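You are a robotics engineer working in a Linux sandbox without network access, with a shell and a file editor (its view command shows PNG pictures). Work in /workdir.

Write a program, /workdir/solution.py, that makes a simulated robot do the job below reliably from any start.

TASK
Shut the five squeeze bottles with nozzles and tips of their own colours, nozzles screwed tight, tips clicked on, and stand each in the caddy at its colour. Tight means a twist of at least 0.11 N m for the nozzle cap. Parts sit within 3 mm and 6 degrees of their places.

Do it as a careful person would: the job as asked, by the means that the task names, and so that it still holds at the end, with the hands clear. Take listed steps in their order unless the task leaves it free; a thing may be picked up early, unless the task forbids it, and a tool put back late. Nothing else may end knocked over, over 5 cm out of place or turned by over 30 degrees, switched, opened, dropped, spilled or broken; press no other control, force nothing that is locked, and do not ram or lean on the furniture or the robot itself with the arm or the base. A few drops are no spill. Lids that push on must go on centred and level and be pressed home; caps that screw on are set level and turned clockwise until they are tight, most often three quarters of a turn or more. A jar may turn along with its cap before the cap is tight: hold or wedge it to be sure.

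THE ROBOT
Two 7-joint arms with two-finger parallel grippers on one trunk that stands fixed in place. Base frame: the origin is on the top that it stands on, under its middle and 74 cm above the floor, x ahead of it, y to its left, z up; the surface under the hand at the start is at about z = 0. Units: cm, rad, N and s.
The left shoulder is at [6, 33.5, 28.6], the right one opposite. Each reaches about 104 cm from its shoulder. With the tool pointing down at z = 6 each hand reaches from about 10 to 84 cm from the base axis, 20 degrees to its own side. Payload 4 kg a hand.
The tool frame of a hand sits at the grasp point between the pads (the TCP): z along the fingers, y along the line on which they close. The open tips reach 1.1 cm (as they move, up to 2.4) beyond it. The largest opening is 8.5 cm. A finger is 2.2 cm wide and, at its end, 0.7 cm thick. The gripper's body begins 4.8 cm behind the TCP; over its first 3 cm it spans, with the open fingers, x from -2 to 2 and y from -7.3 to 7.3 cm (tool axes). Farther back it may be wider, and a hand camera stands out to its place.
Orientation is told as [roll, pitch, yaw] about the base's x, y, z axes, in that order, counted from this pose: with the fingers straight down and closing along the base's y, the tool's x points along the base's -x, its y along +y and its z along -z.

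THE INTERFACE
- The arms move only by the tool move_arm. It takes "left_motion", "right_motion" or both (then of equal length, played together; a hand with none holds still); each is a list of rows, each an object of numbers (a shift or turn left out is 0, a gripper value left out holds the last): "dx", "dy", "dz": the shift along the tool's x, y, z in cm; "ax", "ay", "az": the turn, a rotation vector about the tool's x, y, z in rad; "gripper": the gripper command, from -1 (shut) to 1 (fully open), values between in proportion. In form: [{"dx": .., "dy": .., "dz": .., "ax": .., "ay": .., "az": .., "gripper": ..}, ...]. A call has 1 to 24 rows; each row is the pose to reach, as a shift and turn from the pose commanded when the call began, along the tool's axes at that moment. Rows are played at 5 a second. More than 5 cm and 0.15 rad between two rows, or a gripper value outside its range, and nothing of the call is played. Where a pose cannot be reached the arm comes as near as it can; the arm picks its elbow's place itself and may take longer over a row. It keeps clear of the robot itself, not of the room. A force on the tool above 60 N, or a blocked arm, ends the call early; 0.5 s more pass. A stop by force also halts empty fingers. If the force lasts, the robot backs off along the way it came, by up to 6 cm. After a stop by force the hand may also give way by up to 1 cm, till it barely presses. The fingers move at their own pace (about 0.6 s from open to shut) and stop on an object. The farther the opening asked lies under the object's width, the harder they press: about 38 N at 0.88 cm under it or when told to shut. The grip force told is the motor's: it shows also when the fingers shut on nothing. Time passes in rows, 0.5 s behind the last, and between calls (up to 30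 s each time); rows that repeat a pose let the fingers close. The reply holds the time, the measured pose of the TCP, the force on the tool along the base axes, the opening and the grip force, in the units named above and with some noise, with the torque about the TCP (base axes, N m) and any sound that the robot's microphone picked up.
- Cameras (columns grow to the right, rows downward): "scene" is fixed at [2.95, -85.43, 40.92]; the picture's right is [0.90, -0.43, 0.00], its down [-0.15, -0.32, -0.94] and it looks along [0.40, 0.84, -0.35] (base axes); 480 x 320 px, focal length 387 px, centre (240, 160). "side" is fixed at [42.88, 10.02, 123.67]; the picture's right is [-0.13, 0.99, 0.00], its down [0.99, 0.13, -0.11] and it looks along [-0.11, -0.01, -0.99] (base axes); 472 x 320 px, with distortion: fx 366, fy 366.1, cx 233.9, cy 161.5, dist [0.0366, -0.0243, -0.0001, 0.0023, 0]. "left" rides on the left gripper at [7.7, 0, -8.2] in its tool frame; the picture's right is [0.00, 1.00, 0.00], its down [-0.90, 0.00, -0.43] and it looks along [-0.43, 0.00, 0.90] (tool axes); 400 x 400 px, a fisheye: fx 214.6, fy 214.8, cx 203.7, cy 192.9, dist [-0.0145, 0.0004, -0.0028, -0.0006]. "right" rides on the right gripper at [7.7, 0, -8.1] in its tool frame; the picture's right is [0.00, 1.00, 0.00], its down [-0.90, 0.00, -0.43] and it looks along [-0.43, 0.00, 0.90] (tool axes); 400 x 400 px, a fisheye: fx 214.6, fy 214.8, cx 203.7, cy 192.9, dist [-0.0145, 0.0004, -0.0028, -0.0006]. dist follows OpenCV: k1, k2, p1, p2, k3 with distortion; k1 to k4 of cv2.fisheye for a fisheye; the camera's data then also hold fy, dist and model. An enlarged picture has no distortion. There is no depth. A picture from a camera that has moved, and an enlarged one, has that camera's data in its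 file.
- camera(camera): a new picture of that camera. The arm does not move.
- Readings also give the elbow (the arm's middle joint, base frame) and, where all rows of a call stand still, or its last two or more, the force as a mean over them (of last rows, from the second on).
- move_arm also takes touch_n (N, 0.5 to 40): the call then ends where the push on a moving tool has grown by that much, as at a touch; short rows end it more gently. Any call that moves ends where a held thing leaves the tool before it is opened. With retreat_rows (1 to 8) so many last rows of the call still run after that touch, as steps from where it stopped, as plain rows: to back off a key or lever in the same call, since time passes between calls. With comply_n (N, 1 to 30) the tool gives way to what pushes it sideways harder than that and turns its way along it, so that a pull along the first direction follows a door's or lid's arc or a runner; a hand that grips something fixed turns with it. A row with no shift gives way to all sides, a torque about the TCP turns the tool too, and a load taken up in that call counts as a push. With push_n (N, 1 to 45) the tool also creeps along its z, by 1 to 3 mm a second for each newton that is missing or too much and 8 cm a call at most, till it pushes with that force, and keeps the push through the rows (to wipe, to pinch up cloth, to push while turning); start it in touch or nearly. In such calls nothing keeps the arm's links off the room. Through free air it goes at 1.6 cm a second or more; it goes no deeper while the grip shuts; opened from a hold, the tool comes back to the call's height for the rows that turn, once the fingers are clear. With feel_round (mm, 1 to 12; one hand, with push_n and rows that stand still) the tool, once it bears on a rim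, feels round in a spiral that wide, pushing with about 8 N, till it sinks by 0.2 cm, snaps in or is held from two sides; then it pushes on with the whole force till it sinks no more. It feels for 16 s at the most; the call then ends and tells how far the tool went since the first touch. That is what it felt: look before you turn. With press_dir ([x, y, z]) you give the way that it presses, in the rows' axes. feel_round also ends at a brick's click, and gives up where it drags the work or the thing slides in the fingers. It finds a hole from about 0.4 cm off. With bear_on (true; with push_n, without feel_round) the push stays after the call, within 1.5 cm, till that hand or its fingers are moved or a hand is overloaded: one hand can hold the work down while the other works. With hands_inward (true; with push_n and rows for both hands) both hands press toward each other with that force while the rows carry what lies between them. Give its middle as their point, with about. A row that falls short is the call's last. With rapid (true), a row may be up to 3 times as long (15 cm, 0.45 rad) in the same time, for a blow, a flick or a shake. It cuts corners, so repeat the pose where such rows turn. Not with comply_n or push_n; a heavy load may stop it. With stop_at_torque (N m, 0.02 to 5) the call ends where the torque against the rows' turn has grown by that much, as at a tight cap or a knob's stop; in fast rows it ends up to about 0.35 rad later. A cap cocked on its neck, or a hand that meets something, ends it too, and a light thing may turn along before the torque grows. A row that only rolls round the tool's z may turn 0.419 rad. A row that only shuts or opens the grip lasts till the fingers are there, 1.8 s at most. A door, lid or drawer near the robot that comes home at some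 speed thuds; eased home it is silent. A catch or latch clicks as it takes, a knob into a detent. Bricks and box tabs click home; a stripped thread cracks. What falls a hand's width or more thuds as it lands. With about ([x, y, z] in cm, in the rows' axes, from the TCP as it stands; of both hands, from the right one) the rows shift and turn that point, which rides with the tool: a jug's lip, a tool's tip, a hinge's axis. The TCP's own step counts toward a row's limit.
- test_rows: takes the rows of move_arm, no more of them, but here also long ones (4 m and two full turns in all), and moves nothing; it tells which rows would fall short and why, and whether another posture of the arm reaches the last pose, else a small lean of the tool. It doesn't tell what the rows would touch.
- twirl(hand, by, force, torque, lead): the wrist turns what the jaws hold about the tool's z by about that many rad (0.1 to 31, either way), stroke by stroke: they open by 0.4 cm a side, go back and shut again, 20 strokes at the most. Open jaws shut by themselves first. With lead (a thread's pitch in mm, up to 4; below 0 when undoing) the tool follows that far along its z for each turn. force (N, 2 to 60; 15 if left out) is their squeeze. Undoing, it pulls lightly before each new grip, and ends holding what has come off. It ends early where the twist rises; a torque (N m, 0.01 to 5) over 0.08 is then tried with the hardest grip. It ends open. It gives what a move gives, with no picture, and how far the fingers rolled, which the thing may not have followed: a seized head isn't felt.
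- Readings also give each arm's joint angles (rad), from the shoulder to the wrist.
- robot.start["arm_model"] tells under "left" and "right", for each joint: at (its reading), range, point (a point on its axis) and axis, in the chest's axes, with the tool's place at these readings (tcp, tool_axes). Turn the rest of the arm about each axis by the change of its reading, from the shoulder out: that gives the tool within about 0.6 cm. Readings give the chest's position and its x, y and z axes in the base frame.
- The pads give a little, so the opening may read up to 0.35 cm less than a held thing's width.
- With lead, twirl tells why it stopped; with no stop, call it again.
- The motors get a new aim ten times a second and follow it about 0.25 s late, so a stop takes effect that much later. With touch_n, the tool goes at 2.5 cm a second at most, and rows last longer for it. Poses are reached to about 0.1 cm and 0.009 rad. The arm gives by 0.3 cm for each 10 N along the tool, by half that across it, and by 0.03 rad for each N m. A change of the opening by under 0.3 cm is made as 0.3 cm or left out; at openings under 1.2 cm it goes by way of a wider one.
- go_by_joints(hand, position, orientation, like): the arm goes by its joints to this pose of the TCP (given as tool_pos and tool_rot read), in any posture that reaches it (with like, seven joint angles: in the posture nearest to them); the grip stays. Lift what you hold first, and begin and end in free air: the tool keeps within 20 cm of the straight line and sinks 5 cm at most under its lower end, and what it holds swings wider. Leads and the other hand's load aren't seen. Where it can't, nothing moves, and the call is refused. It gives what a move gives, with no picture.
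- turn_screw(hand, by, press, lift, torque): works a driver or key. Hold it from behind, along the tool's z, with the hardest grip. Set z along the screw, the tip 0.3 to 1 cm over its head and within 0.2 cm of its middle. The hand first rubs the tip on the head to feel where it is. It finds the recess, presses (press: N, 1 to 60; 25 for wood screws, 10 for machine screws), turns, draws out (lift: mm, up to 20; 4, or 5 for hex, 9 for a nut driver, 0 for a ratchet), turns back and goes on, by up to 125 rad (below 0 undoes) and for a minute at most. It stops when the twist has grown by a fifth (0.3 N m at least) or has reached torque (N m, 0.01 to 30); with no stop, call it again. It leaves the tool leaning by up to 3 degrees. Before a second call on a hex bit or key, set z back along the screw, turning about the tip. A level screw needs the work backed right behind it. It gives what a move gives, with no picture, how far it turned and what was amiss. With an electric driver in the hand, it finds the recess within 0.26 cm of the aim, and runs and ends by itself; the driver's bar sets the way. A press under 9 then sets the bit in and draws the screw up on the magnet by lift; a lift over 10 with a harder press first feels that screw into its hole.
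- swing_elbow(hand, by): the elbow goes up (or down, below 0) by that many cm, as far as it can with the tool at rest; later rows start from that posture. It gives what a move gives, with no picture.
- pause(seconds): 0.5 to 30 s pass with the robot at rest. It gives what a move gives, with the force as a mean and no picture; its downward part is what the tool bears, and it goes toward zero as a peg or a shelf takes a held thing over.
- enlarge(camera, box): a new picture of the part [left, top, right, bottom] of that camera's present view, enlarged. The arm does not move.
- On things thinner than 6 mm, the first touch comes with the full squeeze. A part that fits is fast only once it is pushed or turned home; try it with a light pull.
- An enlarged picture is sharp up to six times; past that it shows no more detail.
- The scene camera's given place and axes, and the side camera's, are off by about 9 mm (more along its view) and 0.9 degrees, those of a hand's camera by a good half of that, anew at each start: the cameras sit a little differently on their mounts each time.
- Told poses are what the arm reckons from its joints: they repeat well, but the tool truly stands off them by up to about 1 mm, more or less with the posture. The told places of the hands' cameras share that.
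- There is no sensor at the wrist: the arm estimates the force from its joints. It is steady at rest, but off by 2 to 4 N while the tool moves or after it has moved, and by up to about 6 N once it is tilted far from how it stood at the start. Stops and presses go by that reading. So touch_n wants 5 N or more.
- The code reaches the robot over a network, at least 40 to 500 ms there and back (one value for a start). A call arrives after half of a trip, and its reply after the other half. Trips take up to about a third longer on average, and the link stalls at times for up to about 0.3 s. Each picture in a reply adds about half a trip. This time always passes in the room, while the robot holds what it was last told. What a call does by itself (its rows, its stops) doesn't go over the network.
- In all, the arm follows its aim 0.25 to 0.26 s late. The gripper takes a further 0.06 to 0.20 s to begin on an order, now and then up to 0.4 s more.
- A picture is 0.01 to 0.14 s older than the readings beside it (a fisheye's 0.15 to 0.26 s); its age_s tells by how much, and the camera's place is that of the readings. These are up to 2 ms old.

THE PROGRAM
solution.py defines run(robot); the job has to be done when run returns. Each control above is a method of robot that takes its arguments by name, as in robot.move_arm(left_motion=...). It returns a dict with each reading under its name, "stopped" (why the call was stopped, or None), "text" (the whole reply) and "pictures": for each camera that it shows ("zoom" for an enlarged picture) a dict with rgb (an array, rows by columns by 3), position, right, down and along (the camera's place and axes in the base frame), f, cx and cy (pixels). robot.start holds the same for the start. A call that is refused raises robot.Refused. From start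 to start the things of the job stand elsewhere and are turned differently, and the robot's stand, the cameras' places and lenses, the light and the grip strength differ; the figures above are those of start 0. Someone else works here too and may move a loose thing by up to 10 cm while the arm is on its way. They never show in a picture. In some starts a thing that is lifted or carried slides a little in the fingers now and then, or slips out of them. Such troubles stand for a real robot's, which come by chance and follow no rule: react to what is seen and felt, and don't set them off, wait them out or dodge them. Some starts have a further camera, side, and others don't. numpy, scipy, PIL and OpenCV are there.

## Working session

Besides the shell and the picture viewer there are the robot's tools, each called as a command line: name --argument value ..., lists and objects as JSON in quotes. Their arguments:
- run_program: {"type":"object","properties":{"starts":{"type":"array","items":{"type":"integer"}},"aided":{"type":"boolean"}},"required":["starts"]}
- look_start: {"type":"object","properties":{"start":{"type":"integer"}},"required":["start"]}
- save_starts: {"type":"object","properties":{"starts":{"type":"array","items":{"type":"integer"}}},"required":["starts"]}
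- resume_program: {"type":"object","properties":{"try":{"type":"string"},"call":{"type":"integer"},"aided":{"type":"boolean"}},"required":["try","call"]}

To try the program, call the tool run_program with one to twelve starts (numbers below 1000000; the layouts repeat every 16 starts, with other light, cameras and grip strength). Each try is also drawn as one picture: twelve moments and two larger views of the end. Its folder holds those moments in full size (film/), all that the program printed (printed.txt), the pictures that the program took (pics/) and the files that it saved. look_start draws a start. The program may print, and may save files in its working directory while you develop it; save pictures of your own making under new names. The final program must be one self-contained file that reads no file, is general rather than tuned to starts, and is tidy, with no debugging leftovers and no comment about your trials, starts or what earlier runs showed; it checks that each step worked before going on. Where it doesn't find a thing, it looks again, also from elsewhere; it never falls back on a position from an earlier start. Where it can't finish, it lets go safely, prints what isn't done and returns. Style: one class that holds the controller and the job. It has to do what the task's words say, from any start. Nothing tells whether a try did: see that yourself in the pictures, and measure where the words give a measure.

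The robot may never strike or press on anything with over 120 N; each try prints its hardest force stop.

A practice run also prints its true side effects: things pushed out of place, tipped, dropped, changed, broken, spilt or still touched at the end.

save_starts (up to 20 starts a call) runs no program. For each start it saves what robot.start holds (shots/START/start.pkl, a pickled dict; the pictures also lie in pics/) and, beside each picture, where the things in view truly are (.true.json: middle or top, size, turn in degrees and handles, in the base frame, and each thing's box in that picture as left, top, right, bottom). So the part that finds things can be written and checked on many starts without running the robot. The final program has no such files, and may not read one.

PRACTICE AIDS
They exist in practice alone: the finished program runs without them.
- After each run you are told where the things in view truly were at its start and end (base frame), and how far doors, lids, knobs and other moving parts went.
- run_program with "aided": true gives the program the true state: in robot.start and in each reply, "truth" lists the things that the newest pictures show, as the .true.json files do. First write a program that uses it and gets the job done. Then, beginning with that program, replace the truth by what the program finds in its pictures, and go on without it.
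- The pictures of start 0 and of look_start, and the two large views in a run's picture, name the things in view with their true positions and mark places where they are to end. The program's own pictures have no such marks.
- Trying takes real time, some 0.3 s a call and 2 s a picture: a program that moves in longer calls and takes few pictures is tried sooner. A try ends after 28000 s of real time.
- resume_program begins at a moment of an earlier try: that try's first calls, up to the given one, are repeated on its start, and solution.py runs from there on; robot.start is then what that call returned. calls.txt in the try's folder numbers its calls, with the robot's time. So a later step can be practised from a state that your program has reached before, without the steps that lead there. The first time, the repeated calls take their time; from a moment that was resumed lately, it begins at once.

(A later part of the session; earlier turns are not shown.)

```bash
cd /workdir; mkdir -p v; cat > util.py <<'EOF'
import numpy as np, cv2, json, pickle
def load(s): return pickle.load(open(f'/workdir/shots/{s}/start.pkl','rb'))
def truth(s):
    out={}
    import glob
    for f in glob.glob(f'/workdir/shots/{s}/pics/*.true.json'):
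        for t in json.load(open(f))['things']:
            out[(t['name'],tuple(t['centre']))]=t
    return sorted(out.values(),key=lambda t:t['name'])
def save(name,rgb): cv2.imwrite(name,cv2.cvtColor(np.ascontiguousarray(rgb),cv2.COLOR_RGB2BGR))
def mosaic(ims,cols):
    h=max(i.shape[0] for i in ims); w=max(i.shape[1] for i in ims)
    rows=(len(ims)+cols-1)//cols
    M=np.zeros((rows*h,cols*w,3),np.uint8)
    for k,i in enumerate(ims):
        M[k//cols*h:k//cols*h+i.shape[0],k%cols*w:k%cols*w+i.shape[1]]=i
    return M
EOF
python3 -c "
from util import *
for s in range(16):
    st=load(s); print(s,list(st['pictures'].keys()), st['left_tool_pos'],st['left_tool_rot'],st['right_tool_pos'],st['right_tool_rot'],st['chest position'], st['pictures']['scene']['position'])
    for t in truth(s): print('   ',t['name'],t['centre'],t['size'],t['yaw'],t['tilt'],t['foot_top_z'],[k for k in t if k not in ('name','centre','size','yaw','tilt','foot_top_z','box')])
"
```

```text
0 ['scene', 'right', 'left', 'side'] [43.73, 14.12, 28.09] [0.0, 0.0, 0.0] [47.74, -25.99, 30.89] [0.0, 0.0, 0.0] [-0.01, -0.0, 28.58] [  2.95 -85.43  40.92]
    bottle caddy [37.5, 9.9, 2.1] [29.2, 8.0, 4.2] -85.0 0 [0.0, 4.2] []
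    nozzle cap [45.6, -21.9, 2.3] [2.8, 2.8, 4.0] 100.0 90 [0.9, 3.7] []
    nozzle cap [35.1, -41.2, 1.4] [2.8, 2.8, 4.0] -33.0 90 [0.0, 2.8] []
    nozzle cap [39.8, -15.9, 2.3] [2.8, 2.8, 4.0] 134.0 90 [0.9, 3.7] []
    nozzle cap [43.5, -38.1, 1.4] [2.8, 2.8, 4.0] -82.0 90 [0.0, 2.8] []
    nozzle cap [27.9, 4.2, 1.4] [2.8, 2.8, 4.0] -110.0 90 [0.0, 2.8] []
    squeeze bottle [40.8, 45.3, 6.4] [4.2, 4.2, 11.0] 97.0 0 [0.9, 11.9] []
    squeeze bottle [19.3, 63.0, 2.1] [4.2, 4.2, 11.0] 59.0 90 [-0.2, 4.5] []
    squeeze bottle [40.6, 37.6, 6.4] [4.2, 4.2, 11.0] 74.0 0 [0.9, 11.9] []
    squeeze bottle [18.9, 24.1, 5.5] [4.2, 4.2, 11.0] 79.0 0 [0.0, 11.0] []
    squeeze bottle [29.8, 40.0, 6.4] [4.2, 4.2, 11.0] -105.0 0 [0.9, 11.9] []
    tip cap [42.0, -6.7, 0.6] [1.3, 1.3, 1.9] 109.0 90 [-0.1, 1.4] []
    tip cap [46.5, 0.3, 0.7] [1.3, 1.3, 1.9] -171.0 90 [0.0, 1.3] []
    tip cap [25.8, -41.2, 0.7] [1.3, 1.3, 1.9] -6.0 90 [0.0, 1.3] []
    tip cap [56.4, -15.7, 0.7] [1.3, 1.3, 1.9] -36.0 90 [0.0, 1.3] []
    tip cap [56.0, -24.0, 0.7] [1.3, 1.3, 1.9] 5.0 90 [0.0, 1.3] []
1 ['scene', 'right', 'left', 'side'] [36.43, 9.44, 35.77] [0.0, 0.0, 0.0] [49.66, -29.85, 32.34] [0.0, 0.001, 0.003] [-0.0, -0.01, 28.57] [ 16.93 -86.92  43.75]
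    bottle caddy [37.1, 7.6, 2.1] [29.2, 8.0, 4.2] -95.0 0 [0.0, 4.2] []
    nozzle cap [33.6, -28.8, 2.3] [2.8, 2.8, 4.0] -119.0 90 [0.9, 3.7] []
    nozzle cap [51.4, -30.8, 1.4] [2.8, 2.8, 4.0] 67.0 90 [0.0, 2.8] []
    nozzle cap [41.3, -23.4, 2.3] [2.8, 2.8, 4.0] -1.0 90 [0.9, 3.7] []
    nozzle cap [20.7, 15.9, 1.4] [2.8, 2.8, 4.0] -133.0 90 [0.0, 2.8] []
    nozzle cap [29.2, -30.2, 2.3] [2.8, 2.8, 4.0] -24.0 90 [0.9, 3.7] []
    squeeze bottle [40.5, 43.6, 6.4] [4.2, 4.2, 11.0] -69.0 0 [0.9, 11.9] []
    squeeze bottle [28.0, 61.5, 2.1] [4.2, 4.2, 11.0] 4.0 90 [-0.9, 5.0] []
    squeeze bottle [39.3, 35.9, 6.4] [4.2, 4.2, 11.0] 101.0 0 [0.9, 11.9] []
    squeeze bottle [26.5, 29.2, 6.4] [4.2, 4.2, 11.0] -160.0 0 [0.9, 11.9] []
    squeeze bottle [16.0, 33.3, 5.5] [4.2, 4.2, 11.0] -29.0 0 [0.0, 11.0] []
    tip cap [52.2, -21.9, 0.7] [1.3, 1.3, 1.9] -20.0 90 [0.0, 1.3] []
    tip cap [23.2, -38.7, 0.7] [1.3, 1.3, 1.9] -86.0 90 [0.0, 1.3] []
    tip cap [43.7, -39.2, 0.7] [1.3, 1.3, 1.9] -61.0 90 [0.0, 1.3] []
    tip cap [19.8, -1.0, 0.7] [1.3, 1.3, 1.9] 4.0 90 [0.0, 1.3] []
    tip cap [21.5, -11.8, 0.6] [1.3, 1.3, 1.9] -170.0 90 [-0.1, 1.4] []
2 ['scene', 'right', 'left', 'side'] [44.38, 12.13, 28.4] [0.0, 0.0, 0.0] [47.62, -26.14, 31.02] [0.0, 0.0, 0.0] [-0.01, -0.01, 28.57] [  15.09 -122.85   41.51]
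    bottle caddy [35.8, 9.0, 2.1] [29.2, 8.0, 4.2] -90.0 0 [0.0, 4.2] []
    nozzle cap [52.2, -17.1, 1.4] [2.8, 2.8, 4.0] -136.0 90 [0.0, 2.8] []
    nozzle cap [46.8, -24.9, 2.3] [2.8, 2.8, 4.0] -113.0 90 [0.9, 3.7] []
    nozzle cap [37.3, -17.2, 2.3] [2.8, 2.8, 4.0] 37.0 90 [0.9, 3.7] []
    nozzle cap [43.5, 3.1, 1.4] [2.8, 2.8, 4.0] 161.0 90 [0.0, 2.8] []
    nozzle cap [47.4, -31.7, 2.3] [2.8, 2.8, 4.0] 19.0 90 [0.9, 3.7] []
    squeeze bottle [39.3, 43.5, 6.4] [4.2, 4.2, 11.0] -67.0 0 [0.9, 11.9] []
    squeeze bottle [28.4, 60.3, 5.5] [4.2, 4.2, 11.0] 160.0 0 [0.0, 11.0] []
    squeeze bottle [37.7, 34.4, 6.4] [4.2, 4.2, 11.0] -8.0 0 [0.9, 11.9] []
    squeeze bottle [28.1, 27.5, 6.4] [4.2, 4.2, 11.0] 95.0 0 [0.9, 11.9] []
    squeeze bottle [18.1, 32.9, 5.5] [4.2, 4.2, 11.0] -102.0 0 [0.0, 11.0] []
    tip cap [27.8, 11.0, 0.7] [1.3, 1.3, 1.9] 30.0 90 [0.0, 1.3] []
    tip cap [38.7, -44.0, 0.7] [1.3, 1.3, 1.9] -97.0 90 [0.0, 1.3] []
    tip cap [17.7, -12.5, 0.7] [1.3, 1.3, 1.9] 48.0 90 [0.0, 1.3] []
    tip cap [25.3, -18.2, 1.6] [1.3, 1.3, 1.9] 40.0 90 [0.9, 2.2] []
    tip cap [24.1, -33.8, 1.6] [1.3, 1.3, 1.9] 79.0 90 [0.9, 2.2] []
3 ['scene', 'right', 'left', 'side'] [46.89, 27.42, 29.55] [0.0, 0.0, 0.002] [45.28, -8.05, 28.97] [0.0, 0.0, 0.0] [0.01, -0.01, 28.59] [ 28.52 -75.34  51.61]
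    bottle caddy [33.4, 18.7, 2.1] [29.2, 8.0, 4.2] -87.0 0 [0.0, 4.2] []
    nozzle cap [27.4, -19.5, 2.3] [2.8, 2.8, 4.0] 173.0 90 [0.9, 3.7] []
    nozzle cap [29.2, -32.2, 1.4] [2.8, 2.8, 4.0] 56.0 90 [-0.6, 3.4] []
    nozzle cap [30.7, -8.7, 2.3] [2.8, 2.8, 4.0] -13.0 90 [0.9, 3.7] []
    nozzle cap [47.3, -17.3, 1.4] [2.8, 2.8, 4.0] -14.0 90 [0.0, 2.8] []
    nozzle cap [16.1, -7.0, 1.4] [2.8, 2.8, 4.0] 68.0 90 [0.0, 2.8] []
    squeeze bottle [33.1, 53.8, 6.4] [4.2, 4.2, 11.0] -76.0 0 [0.9, 11.9] []
    squeeze bottle [27.9, 70.8, 2.1] [4.2, 4.2, 11.0] -5.0 90 [-0.9, 5.0] []
    squeeze bottle [27.5, 47.2, 6.4] [4.2, 4.2, 11.0] 18.0 0 [0.9, 11.9] []
    squeeze bottle [22.4, 38.8, 6.4] [4.2, 4.2, 11.0] 52.0 0 [0.9, 11.9] []
    squeeze bottle [21.2, 49.5, 6.4] [4.2, 4.2, 11.0] 173.0 0 [0.9, 11.9] []
    tip cap [56.8, -10.9, 0.7] [1.3, 1.3, 1.9] 29.0 90 [0.0, 1.3] []
    tip cap [44.4, 0.1, 1.0] [1.3, 1.3, 1.9] 24.0 180 [0.0, 1.9] []
    tip cap [23.8, -9.8, 1.6] [1.3, 1.3, 1.9] 70.0 90 [0.9, 2.2] []
    tip cap [27.0, 3.0, 0.6] [1.3, 1.3, 1.9] 90.0 89 [-0.3, 1.6] []
    tip cap [25.2, 5.0, 0.7] [1.3, 1.3, 1.9] -162.0 90 [0.0, 1.3] []
4 ['scene', 'right', 'left', 'side'] [53.99, 5.94, 36.12] [0.0, 0.0, 0.002] [42.5, -38.81, 33.45] [0.0, 0.0, 0.002] [0.0, -0.01, 28.57] [  31.24 -125.75   72.01]
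    bottle caddy [30.7, 3.8, 2.1] [29.2, 8.0, 4.2] 179.0 0 [0.0, 4.2] []
    nozzle cap [45.1, -30.0, 2.3] [2.8, 2.8, 4.0] 162.0 90 [0.9, 3.7] []
    nozzle cap [28.5, -17.0, 1.4] [2.8, 2.8, 4.0] 0.0 90 [-0.4, 3.1] []
    nozzle cap [33.7, -32.1, 2.3] [2.8, 2.8, 4.0] 64.0 90 [0.9, 3.7] []
    nozzle cap [18.9, -6.9, 1.4] [2.8, 2.8, 4.0] 26.0 90 [0.0, 2.8] []
    nozzle cap [52.0, -31.5, 1.4] [2.8, 2.8, 4.0] 90.0 90 [0.0, 2.8] []
    squeeze bottle [39.3, 35.3, 6.4] [4.2, 4.2, 11.0] 29.0 0 [0.9, 11.9] []
    squeeze bottle [26.8, 43.2, 6.4] [4.2, 4.2, 11.0] 14.0 0 [0.9, 11.9] []
    squeeze bottle [30.7, 28.5, 6.4] [4.2, 4.2, 11.0] 81.0 0 [0.9, 11.9] []
    squeeze bottle [21.4, 13.2, 3.5] [4.2, 4.2, 11.0] 124.0 73 [-0.6, 7.7] []
    squeeze bottle [18.4, 42.6, 2.1] [4.2, 4.2, 11.0] 83.0 90 [-0.9, 5.1] []
    tip cap [42.7, -49.4, 0.7] [1.3, 1.3, 1.9] -104.0 90 [0.0, 1.3] []
    tip cap [12.7, -16.8, 0.7] [1.3, 1.3, 1.9] 100.0 90 [0.0, 1.3] []
    tip cap [35.5, -40.2, 1.6] [1.3, 1.3, 1.9] 158.0 90 [0.9, 2.2] []
    tip cap [13.5, -42.7, 0.7] [1.3, 1.3, 1.9] 70.0 90 [0.0, 1.3] []
    tip cap [50.9, -39.9, 0.6] [1.3, 1.3, 1.9] 21.0 90 [-0.3, 1.6] []
5 ['scene', 'right', 'left', 'side'] [45.3, -7.84, 30.18] [0.0, 0.0, 0.0] [42.99, -55.94, 25.15] [0.001, 0.002, 0.0] [0.0, 0.01, 28.58] [  7.47 -99.04  46.64]
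    bottle caddy [26.6, -5.1, 2.1] [29.2, 8.0, 4.2] 5.0 0 [0.0, 4.2] []
    nozzle cap [28.6, -15.9, 1.4] [2.8, 2.8, 4.0] -153.0 90 [0.0, 2.8] []
    nozzle cap [41.6, -39.5, 2.3] [2.8, 2.8, 4.0] -22.0 90 [0.9, 3.7] []
    nozzle cap [28.1, -40.3, 2.3] [2.8, 2.8, 4.0] 104.0 90 [0.9, 3.7] []
    nozzle cap [36.2, -30.8, 2.3] [2.8, 2.8, 4.0] -36.0 90 [0.9, 3.7] []
    nozzle cap [38.8, -52.6, 1.4] [2.8, 2.8, 4.0] -160.0 90 [-0.4, 3.1] []
    squeeze bottle [33.2, 30.2, 6.4] [4.2, 4.2, 11.0] -76.0 0 [0.9, 11.9] []
    squeeze bottle [18.7, 34.3, 6.4] [4.2, 4.2, 11.0] 112.0 0 [0.9, 11.9] []
    squeeze bottle [31.9, 22.7, 6.4] [4.2, 4.2, 11.0] -101.0 0 [0.9, 11.9] []
    squeeze bottle [30.6, 7.1, 5.5] [4.2, 4.2, 11.0] -56.0 0 [0.0, 11.0] []
    squeeze bottle [22.8, 27.0, 6.4] [4.2, 4.2, 11.0] -111.0 0 [0.9, 11.9] []
    tip cap [14.2, -14.2, 0.7] [1.3, 1.3, 1.9] 72.0 90 [0.0, 1.3] []
    tip cap [41.3, -34.0, 1.6] [1.3, 1.3, 1.9] 18.0 90 [0.9, 2.2] []
    tip cap [18.7, -43.9, 1.6] [1.3, 1.3, 1.9] 90.0 90 [0.9, 2.2] []
    tip cap [19.6, -33.7, 1.6] [1.3, 1.3, 1.9] 96.0 90 [0.9, 2.2] []
    tip cap [26.6, -45.5, 1.6] [1.3, 1.3, 1.9] -23.0 90 [0.9, 2.2] []
6 ['scene', 'right', 'left', 'side'] [43.49, 14.87, 31.39] [0.0, 0.0, -0.001] [42.8, -16.8, 31.16] [0.0, 0.0, 0.0] [-0.0, -0.0, 28.59] [ 30.77 -86.72  39.27]
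    bottle caddy [32.6, 12.1, 2.1] [29.2, 8.0, 4.2] -15.0 0 [0.0, 4.2] []
    nozzle cap [33.1, -39.9, 1.4] [2.8, 2.8, 4.0] -137.0 90 [0.0, 2.8] []
    nozzle cap [43.7, -23.4, 2.3] [2.8, 2.8, 4.0] 161.0 90 [0.9, 3.7] []
    nozzle cap [33.4, -27.8, 2.3] [2.8, 2.8, 4.0] 17.0 90 [0.9, 3.7] []
    nozzle cap [22.4, -16.7, 2.3] [2.8, 2.8, 4.0] -157.0 90 [0.9, 3.7] []
    nozzle cap [26.5, 0.8, 1.4] [2.8, 2.8, 4.0] 154.0 90 [0.0, 2.8] []
    squeeze bottle [40.4, 45.6, 6.4] [4.2, 4.2, 11.0] -68.0 0 [0.9, 11.9] []
    squeeze bottle [34.7, 60.8, 5.5] [4.2, 4.2, 11.0] 11.0 0 [0.0, 11.0] []
    squeeze bottle [40.6, 37.0, 6.4] [4.2, 4.2, 11.0] -83.0 0 [0.9, 11.9] []
    squeeze bottle [23.7, 25.2, 5.5] [4.2, 4.2, 11.0] 90.0 0 [0.0, 11.0] []
    squeeze bottle [28.6, 39.7, 6.4] [4.2, 4.2, 11.0] 32.0 0 [0.9, 11.9] []
    tip cap [19.6, -13.6, 0.6] [1.3, 1.3, 1.9] 170.0 89 [0.0, 1.3] []
    tip cap [40.6, -6.3, 0.7] [1.3, 1.3, 1.9] -174.0 90 [0.0, 1.3] []
    tip cap [57.8, -19.1, 0.7] [1.3, 1.3, 1.9] -57.0 90 [0.0, 1.3] []
    tip cap [41.9, -35.6, 1.6] [1.3, 1.3, 1.9] -37.0 90 [0.9, 2.2] []
    tip cap [32.9, -15.6, 1.6] [1.3, 1.3, 1.9] 61.0 90 [0.9, 2.2] []
7 ['scene', 'right', 'left', 'side'] [45.29, -7.92, 28.81] [0.0, -0.002, 0.0] [40.95, -53.41, 29.46] [0.0, 0.0, 0.0] [0.0, -0.0, 28.6] [  21.12 -100.78   34.3 ]
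    bottle caddy [38.3, -1.8, 2.1] [29.2, 8.0, 4.2] 109.0 0 [0.0, 4.2] []
    nozzle cap [26.2, -48.6, 1.4] [2.8, 2.8, 4.0] 102.0 90 [0.0, 2.8] []
    nozzle cap [49.7, -41.4, 1.4] [2.8, 2.8, 4.0] -73.0 90 [0.0, 2.8] []
    nozzle cap [34.3, -32.0, 2.3] [2.8, 2.8, 4.0] 108.0 90 [0.5, 4.0] []
    nozzle cap [33.6, -40.2, 2.3] [2.8, 2.8, 4.0] 159.0 90 [0.5, 4.0] []
    nozzle cap [20.8, -43.4, 1.4] [2.8, 2.8, 4.0] -120.0 90 [0.0, 2.8] []
    squeeze bottle [38.7, 36.0, 6.4] [4.2, 4.2, 11.0] -72.0 0 [0.9, 11.9] []
    squeeze bottle [14.0, 39.7, 2.1] [4.2, 4.2, 11.0] 86.0 90 [-0.9, 5.0] []
    squeeze bottle [38.4, 27.4, 6.4] [4.2, 4.2, 11.0] -87.0 0 [0.9, 11.9] []
    squeeze bottle [14.3, 2.7, 5.5] [4.2, 4.2, 11.0] -23.0 0 [0.0, 11.0] []
    squeeze bottle [28.6, 32.0, 6.4] [4.2, 4.2, 11.0] -107.0 0 [0.9, 11.9] []
    tip cap [41.6, -28.6, 1.5] [1.3, 1.3, 1.9] 153.0 90 [0.7, 2.4] []
    tip cap [37.9, -44.3, 1.5] [1.3, 1.3, 1.9] 128.0 90 [0.7, 2.4] []
    tip cap [50.6, -26.1, 0.6] [1.3, 1.3, 1.9] 25.0 89 [-0.3, 1.6] []
    tip cap [17.2, -38.4, 0.7] [1.3, 1.3, 1.9] -72.0 90 [0.0, 1.3] []
    tip cap [30.6, -30.8, 1.5] [1.3, 1.3, 1.9] 15.0 90 [0.7, 2.4] []
8 ['scene', 'right', 'left', 'side'] [45.18, -8.2, 33.6] [0.0, 0.0, 0.0] [43.66, -56.22, 34.78] [0.0, 0.0, 0.002] [-0.01, -0.01, 28.56] [-16.44 -99.99  36.79]
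    bottle caddy [37.7, -11.1, 2.1] [29.2, 8.0, 4.2] 89.0 0 [0.0, 4.2] []
    nozzle cap [52.4, -38.6, 1.4] [2.8, 2.8, 4.0] 82.0 90 [0.0, 2.8] []
    nozzle cap [21.4, -37.4, 1.4] [2.8, 2.8, 4.0] 51.0 90 [0.0, 2.8] []
    nozzle cap [34.9, -45.9, 2.3] [2.8, 2.8, 4.0] 61.0 90 [0.9, 3.7] []
    nozzle cap [42.3, -42.8, 2.3] [2.8, 2.8, 4.0] -176.0 90 [0.9, 3.7] []
    nozzle cap [28.7, -63.4, 1.1] [2.8, 2.8, 4.0] 98.0 116 [-1.4, 3.5] []
    squeeze bottle [39.8, 24.3, 6.4] [4.2, 4.2, 11.0] -70.0 0 [0.9, 11.9] []
    squeeze bottle [14.4, 28.5, 5.5] [4.2, 4.2, 11.0] 172.0 0 [0.0, 11.0] []
    squeeze bottle [40.2, 17.1, 6.4] [4.2, 4.2, 11.0] 31.0 0 [0.9, 11.9] []
    squeeze bottle [33.8, 13.9, 6.4] [4.2, 4.2, 11.0] 84.0 0 [0.9, 11.9] []
    squeeze bottle [27.0, 18.8, 6.4] [4.2, 4.2, 11.0] 172.0 0 [0.9, 11.9] []
    tip cap [16.3, -49.9, 0.7] [1.3, 1.3, 1.9] 54.0 90 [0.0, 1.3] []
    tip cap [37.8, -65.7, 0.7] [1.3, 1.3, 1.9] -146.0 90 [0.0, 1.3] []
    tip cap [30.0, -25.2, 0.7] [1.3, 1.3, 1.9] -147.0 90 [0.0, 1.3] []
    tip cap [47.6, -23.4, 0.7] [1.3, 1.3, 1.9] -27.0 90 [0.0, 1.3] []
    tip cap [26.4, -49.9, 1.6] [1.3, 1.3, 1.9] -22.0 90 [0.9, 2.2] []
9 ['scene', 'right', 'left', 'side'] [46.61, 27.96, 28.23] [0.0, 0.0, -0.001] [36.8, -7.46, 32.18] [0.0, 0.0, 0.0] [-0.02, -0.01, 28.59] [18.65 92.43 54.96]
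    bottle caddy [30.8, 14.0, 2.1] [29.2, 8.0, 4.2] -90.0 0 [0.0, 4.2] []
    nozzle cap [42.3, 1.4, 1.4] [2.8, 2.8, 4.0] -7.0 90 [0.0, 2.8] []
    nozzle cap [40.8, -24.6, 2.3] [2.8, 2.8, 4.0] -123.0 90 [0.9, 3.7] []
    nozzle cap [27.4, -17.7, 2.3] [2.8, 2.8, 4.0] 72.0 90 [0.9, 3.7] []
    nozzle cap [35.9, -26.4, 2.3] [2.8, 2.8, 4.0] 29.0 90 [0.9, 3.7] []
    nozzle cap [16.0, 1.2, 1.4] [2.8, 2.8, 4.0] -48.0 90 [0.0, 2.8] []
    paint caddy leaflet [55.6, 16.5, 13.3] [42.0, 19.3, 26.5] -90.0 0 [0.0, 26.5] []
    squeeze bottle [33.1, 49.4, 6.4] [4.2, 4.2, 11.0] -144.0 0 [0.9, 11.9] []
    squeeze bottle [3.3, 42.5, 5.5] [4.2, 4.2, 11.0] 46.0 0 [0.0, 11.0] []
    squeeze bottle [32.1, 42.9, 6.4] [4.2, 4.2, 11.0] 178.0 0 [0.9, 11.9] []
    squeeze bottle [21.5, 24.2, 5.5] [4.2, 4.2, 11.0] 12.0 0 [0.0, 11.0] []
    squeeze bottle [24.8, 45.0, 6.4] [4.2, 4.2, 11.0] -105.0 0 [0.9, 11.9] []
    tip cap [38.0, -1.7, 0.6] [1.3, 1.3, 1.9] 45.0 90 [-0.1, 1.4] []
    tip cap [37.8, -11.3, 1.6] [1.3, 1.3, 1.9] 174.0 90 [0.9, 2.2] []
    tip cap [38.8, -36.2, 0.7] [1.3, 1.3, 1.9] -34.0 90 [0.0, 1.3] []
    tip cap [38.6, 7.8, 0.7] [1.3, 1.3, 1.9] 167.0 90 [0.0, 1.3] []
10 ['scene', 'right', 'left', 'side'] [53.82, 27.74, 25.77] [0.0, 0.002, 0.003] [49.94, -21.49, 30.46] [0.0, -0.002, 0.0] [-0.02, -0.01, 28.58] [ 34.13 -79.58  42.76]
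    bottle caddy [37.6, 14.5, 2.1] [29.2, 8.0, 4.2] 82.0 0 [0.0, 4.2] []
    nozzle cap [27.5, -34.1, 1.4] [2.8, 2.8, 4.0] -86.0 90 [0.0, 2.8] []
    nozzle cap [28.4, -16.4, 2.3] [2.8, 2.8, 4.0] 171.0 90 [0.9, 3.7] []
    nozzle cap [35.2, -20.7, 2.3] [2.8, 2.8, 4.0] 154.0 90 [0.9, 3.7] []
    nozzle cap [36.7, -28.9, 2.3] [2.8, 2.8, 4.0] -135.0 90 [0.9, 3.7] []
    nozzle cap [47.9, -16.4, 2.3] [2.8, 2.8, 4.0] 48.0 90 [0.9, 3.7] []
    squeeze bottle [36.6, 47.4, 6.4] [4.2, 4.2, 11.0] 19.0 0 [0.9, 11.9] []
    squeeze bottle [29.8, 66.5, 2.1] [4.2, 4.2, 11.0] -3.0 90 [-0.4, 4.5] []
    squeeze bottle [36.2, 40.1, 6.4] [4.2, 4.2, 11.0] 1.0 0 [0.9, 11.9] []
    squeeze bottle [25.0, 32.8, 6.4] [4.2, 4.2, 11.0] -142.0 0 [0.9, 11.9] []
    squeeze bottle [23.0, 43.6, 6.4] [4.2, 4.2, 11.0] -160.0 0 [0.9, 11.9] []
    tip cap [55.8, -10.1, 0.7] [1.3, 1.3, 1.9] 162.0 90 [0.0, 1.3] []
    tip cap [34.9, -4.4, 1.6] [1.3, 1.3, 1.9] 104.0 90 [0.9, 2.2] []
    tip cap [42.5, -6.7, 1.6] [1.3, 1.3, 1.9] 111.0 90 [0.9, 2.2] []
    tip cap [17.6, -10.4, 0.7] [1.3, 1.3, 1.9] -61.0 90 [0.0, 1.3] []
    tip cap [17.8, 7.3, 0.7] [1.3, 1.3, 1.9] 67.0 90 [0.0, 1.3] []
11 ['scene', 'right', 'left', 'side'] [44.23, 12.65, 25.62] [0.0, 0.0, 0.0] [49.9, -33.54, 25.64] [0.0, -0.002, 0.0] [-0.01, 0.0, 28.57] [  0.53 -88.36  44.93]
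    bottle caddy [32.8, 11.4, 2.1] [29.2, 8.0, 4.2] -31.0 0 [0.0, 4.2] []
    nozzle cap [32.4, -40.8, 1.4] [2.8, 2.8, 4.0] -102.0 90 [0.0, 2.8] []
    nozzle cap [42.6, -13.0, 2.3] [2.8, 2.8, 4.0] -5.0 90 [0.9, 3.7] []
    nozzle cap [33.8, -17.3, 2.3] [2.8, 2.8, 4.0] 0.0 90 [0.9, 3.7] []
    nozzle cap [47.4, -24.6, 2.3] [2.8, 2.8, 4.0] 91.0 90 [0.9, 3.7] []
    nozzle cap [21.2, -4.5, 1.4] [2.8, 2.8, 4.0] -154.0 90 [0.0, 2.8] []
    squeeze bottle [33.8, 43.0, 6.4] [4.2, 4.2, 11.0] -52.0 0 [0.9, 11.9] []
    squeeze bottle [28.5, 61.6, 2.1] [4.2, 4.2, 11.0] 1.0 90 [-0.4, 4.5] []
    squeeze bottle [39.8, 35.7, 6.4] [4.2, 4.2, 11.0] -85.0 0 [0.9, 11.9] []
    squeeze bottle [17.3, 33.0, 2.1] [4.2, 4.2, 11.0] -88.0 90 [-0.8, 5.0] []
    squeeze bottle [15.2, 41.1, 2.1] [4.2, 4.2, 11.0] 92.0 90 [-0.4, 4.5] []
    tip cap [35.1, -2.1, 0.7] [1.3, 1.3, 1.9] 174.0 90 [0.0, 1.3] []
    tip cap [16.9, -10.6, 0.7] [1.3, 1.3, 1.9] -42.0 90 [0.0, 1.3] []
    tip cap [13.6, -1.4, 0.7] [1.3, 1.3, 1.9] -77.0 90 [0.0, 1.3] []
    tip cap [56.8, -37.4, 0.7] [1.3, 1.3, 1.9] -39.0 90 [0.0, 1.3] []
    tip cap [46.5, -4.2, 0.7] [1.3, 1.3, 1.9] -128.0 90 [0.0, 1.3] []
12 ['scene', 'right', 'left', 'side'] [44.09, 13.25, 31.16] [-0.002, -0.002, 0.002] [44.37, -31.45, 25.77] [0.0, -0.002, -0.002] [0.02, 0.01, 28.59] [ 23.16 -81.38  53.56]
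    bottle caddy [32.2, 11.5, 2.1] [29.2, 8.0, 4.2] -48.0 0 [0.0, 4.2] []
    nozzle cap [49.7, -31.2, 1.1] [2.8, 2.8, 4.0] -25.0 116 [-1.4, 3.5] []
    nozzle cap [22.3, -39.1, 1.4] [2.8, 2.8, 4.0] 75.0 90 [0.0, 2.8] []
    nozzle cap [31.8, -21.5, 2.3] [2.8, 2.8, 4.0] 126.0 90 [0.5, 4.0] []
    nozzle cap [36.0, -38.1, 1.1] [2.8, 2.8, 4.0] -39.0 116 [-1.4, 3.5] []
    nozzle cap [22.1, -18.0, 1.4] [2.8, 2.8, 4.0] -89.0 90 [-0.4, 3.1] []
    squeeze bottle [39.3, 43.2, 6.4] [4.2, 4.2, 11.0] -115.0 0 [0.9, 11.9] []
    squeeze bottle [24.8, 61.3, 2.1] [4.2, 4.2, 11.0] 178.0 90 [-0.9, 5.0] []
    squeeze bottle [41.0, 36.4, 6.4] [4.2, 4.2, 11.0] -92.0 0 [0.9, 11.9] []
    squeeze bottle [29.4, 31.9, 6.4] [4.2, 4.2, 11.0] -40.0 0 [0.9, 11.9] []
    squeeze bottle [26.3, 39.9, 6.4] [4.2, 4.2, 11.0] 145.0 0 [0.9, 11.9] []
    tip cap [44.7, -34.5, 1.5] [1.3, 1.3, 1.9] 86.0 90 [0.7, 2.4] []
    tip cap [31.9, -28.5, 1.5] [1.3, 1.3, 1.9] -169.0 90 [0.7, 2.4] []
    tip cap [29.4, -25.1, 1.5] [1.3, 1.3, 1.9] 94.0 90 [0.7, 2.4] []
    tip cap [19.9, -6.0, 0.7] [1.3, 1.3, 1.9] 151.0 90 [0.0, 1.3] []
    tip cap [42.4, -5.4, 0.7] [1.3, 1.3, 1.9] -170.0 90 [0.0, 1.3] []
13 ['scene', 'right', 'left', 'side'] [42.66, 17.2, 26.12] [0.0, 0.0, 0.004] [50.08, -21.16, 29.67] [0.002, -0.002, 0.0] [0.0, 0.01, 28.57] [  7.98 104.86  35.21]
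    bottle caddy [35.8, 9.0, 2.1] [29.2, 8.0, 4.2] -90.0 0 [0.0, 4.2] []
    nozzle cap [43.4, -3.0, 1.4] [2.8, 2.8, 4.0] -8.0 90 [0.0, 2.8] []
    nozzle cap [50.4, -15.1, 1.4] [2.8, 2.8, 4.0] 75.0 90 [0.0, 2.8] []
    nozzle cap [30.2, -23.2, 2.3] [2.8, 2.8, 4.0] -107.0 90 [0.9, 3.7] []
    nozzle cap [33.6, -39.2, 1.4] [2.8, 2.8, 4.0] -163.0 90 [0.0, 2.8] []
    nozzle cap [42.4, -37.7, 1.4] [2.8, 2.8, 4.0] -141.0 90 [0.0, 2.8] []
    squeeze bottle [36.3, 41.7, 6.4] [4.2, 4.2, 11.0] 80.0 0 [0.9, 11.9] []
    squeeze bottle [15.2, 56.2, 2.1] [4.2, 4.2, 11.0] 87.0 90 [-0.7, 5.0] []
    squeeze bottle [36.4, 34.9, 6.4] [4.2, 4.2, 11.0] -160.0 0 [0.9, 11.9] []
    squeeze bottle [16.4, 29.7, 5.5] [4.2, 4.2, 11.0] 21.0 0 [0.0, 11.0] []
    squeeze bottle [24.1, 38.4, 6.4] [4.2, 4.2, 11.0] 100.0 0 [0.9, 11.9] []
    tip cap [24.7, 1.2, 0.7] [1.3, 1.3, 1.9] -25.0 90 [0.0, 1.3] []
    tip cap [24.3, -19.1, 1.6] [1.3, 1.3, 1.9] 108.0 90 [0.9, 2.2] []
    tip cap [25.1, -3.9, 0.7] [1.3, 1.3, 1.9] -17.0 90 [0.0, 1.3] []
    tip cap [48.8, -5.9, 0.7] [1.3, 1.3, 1.9] -12.0 90 [0.0, 1.3] []
    tip cap [23.6, 21.5, 0.7] [1.3, 1.3, 1.9] -169.0 90 [0.0, 1.3] []
14 ['scene', 'right', 'left', 'side'] [41.39, 19.99, 33.56] [0.0, 0.0, 0.0] [45.25, -8.0, 26.82] [0.003, 0.001, 0.0] [-0.02, -0.0, 28.58] [ 9.81 94.05 51.1 ]
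    bottle caddy [37.1, 8.1, 2.1] [29.2, 8.0, 4.2] -85.0 0 [0.0, 4.2] []
    nozzle cap [22.7, -14.6, 1.4] [2.8, 2.8, 4.0] 102.0 90 [-0.5, 3.2] []
    nozzle cap [24.8, -39.6, 1.4] [2.8, 2.8, 4.0] 126.0 90 [0.0, 2.8] []
    nozzle cap [33.8, -17.4, 2.3] [2.8, 2.8, 4.0] -11.0 90 [0.9, 3.7] []
    nozzle cap [28.9, 2.6, 1.4] [2.8, 2.8, 4.0] 55.0 90 [0.0, 2.8] []
    nozzle cap [28.3, -31.8, 2.3] [2.8, 2.8, 4.0] -134.0 90 [0.9, 3.7] []
    squeeze bottle [38.4, 44.4, 6.4] [4.2, 4.2, 11.0] -88.0 0 [0.9, 11.9] []
    squeeze bottle [12.4, 50.9, 5.5] [4.2, 4.2, 11.0] 139.0 0 [0.0, 11.0] []
    squeeze bottle [35.7, 36.2, 6.4] [4.2, 4.2, 11.0] -103.0 0 [0.9, 11.9] []
    squeeze bottle [21.7, 32.4, 6.4] [4.2, 4.2, 11.0] -165.0 0 [0.9, 11.9] []
    squeeze bottle [25.0, 44.8, 6.4] [4.2, 4.2, 11.0] -62.0 0 [0.9, 11.9] []
    tip cap [50.0, -26.2, 0.7] [1.3, 1.3, 1.9] 53.0 90 [0.0, 1.3] []
    tip cap [46.1, -28.8, 1.6] [1.3, 1.3, 1.9] -35.0 90 [0.9, 2.2] []
    tip cap [31.0, -10.0, 1.6] [1.3, 1.3, 1.9] 174.0 90 [0.9, 2.2] []
    tip cap [43.3, -10.5, 1.6] [1.3, 1.3, 1.9] 19.0 90 [0.9, 2.2] []
    tip cap [27.7, 21.2, 0.7] [1.3, 1.3, 1.9] -178.0 90 [0.0, 1.3] []
15 ['scene', 'right', 'left', 'side'] [53.65, 8.86, 28.28] [0.0, -0.002, 0.002] [53.99, -41.77, 27.84] [0.0, -0.002, 0.002] [0.01, -0.0, 28.57] [ 31.2  -90.54  40.5 ]
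    bottle caddy [31.3, -2.2, 2.1] [29.2, 8.0, 4.2] -12.0 0 [0.0, 4.2] []
    nozzle cap [24.6, -44.0, 2.3] [2.8, 2.8, 4.0] 81.0 90 [0.9, 3.7] []
    nozzle cap [21.8, -39.5, 1.4] [2.8, 2.8, 4.0] -72.0 90 [0.0, 2.8] []
    nozzle cap [34.4, -31.1, 2.3] [2.8, 2.8, 4.0] 42.0 90 [0.9, 3.7] []
    nozzle cap [24.6, -17.6, 1.1] [2.8, 2.8, 4.0] 23.0 116 [-1.6, 3.7] []
    nozzle cap [34.2, -26.1, 2.3] [2.8, 2.8, 4.0] -62.0 90 [0.9, 3.7] []
    squeeze bottle [30.6, 34.6, 6.4] [4.2, 4.2, 11.0] -87.0 0 [0.9, 11.9] []
    squeeze bottle [24.0, 38.2, 6.4] [4.2, 4.2, 11.0] 38.0 0 [0.9, 11.9] []
    squeeze bottle [40.4, 25.9, 6.4] [4.2, 4.2, 11.0] -81.0 0 [0.9, 11.9] []
    squeeze bottle [17.2, 15.0, 5.5] [4.2, 4.2, 11.0] -150.0 0 [0.0, 11.0] []
    squeeze bottle [24.3, 29.0, 6.4] [4.2, 4.2, 11.0] 23.0 0 [0.9, 11.9] []
    tip cap [60.5, -22.3, 0.7] [1.3, 1.3, 1.9] -14.0 90 [0.0, 1.3] []
    tip cap [40.0, -15.1, 0.7] [1.3, 1.3, 1.9] -95.0 90 [0.0, 1.3] []
    tip cap [43.9, -12.8, 0.7] [1.3, 1.3, 1.9] 126.0 90 [0.0, 1.3] []
    tip cap [9.8, -15.2, 0.7] [1.3, 1.3, 1.9] 132.0 90 [0.0, 1.3] []
    tip cap [45.6, -22.0, 1.6] [1.3, 1.3, 1.9] -41.0 90 [0.9, 2.2] []
```

```bash
cd /workdir; python3 -c "
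from util import *
for g in range(4):
    ims=[cv2.resize(load(s)['pictures']['side']['rgb'],None,fx=2,fy=2,interpolation=cv2.INTER_CUBIC) for s in range(4*g,4*g+4)]
    save(f'v/side{g}.png',mosaic(ims,2))
    ims=[cv2.resize(load(s)['pictures']['scene']['rgb'],None,fx=2,fy=2,interpolation=cv2.INTER_CUBIC) for s in range(4*g,4*g+4)]
    save(f'v/scene{g}.png',mosaic(ims,2))
"
```

```text
(no output)
```

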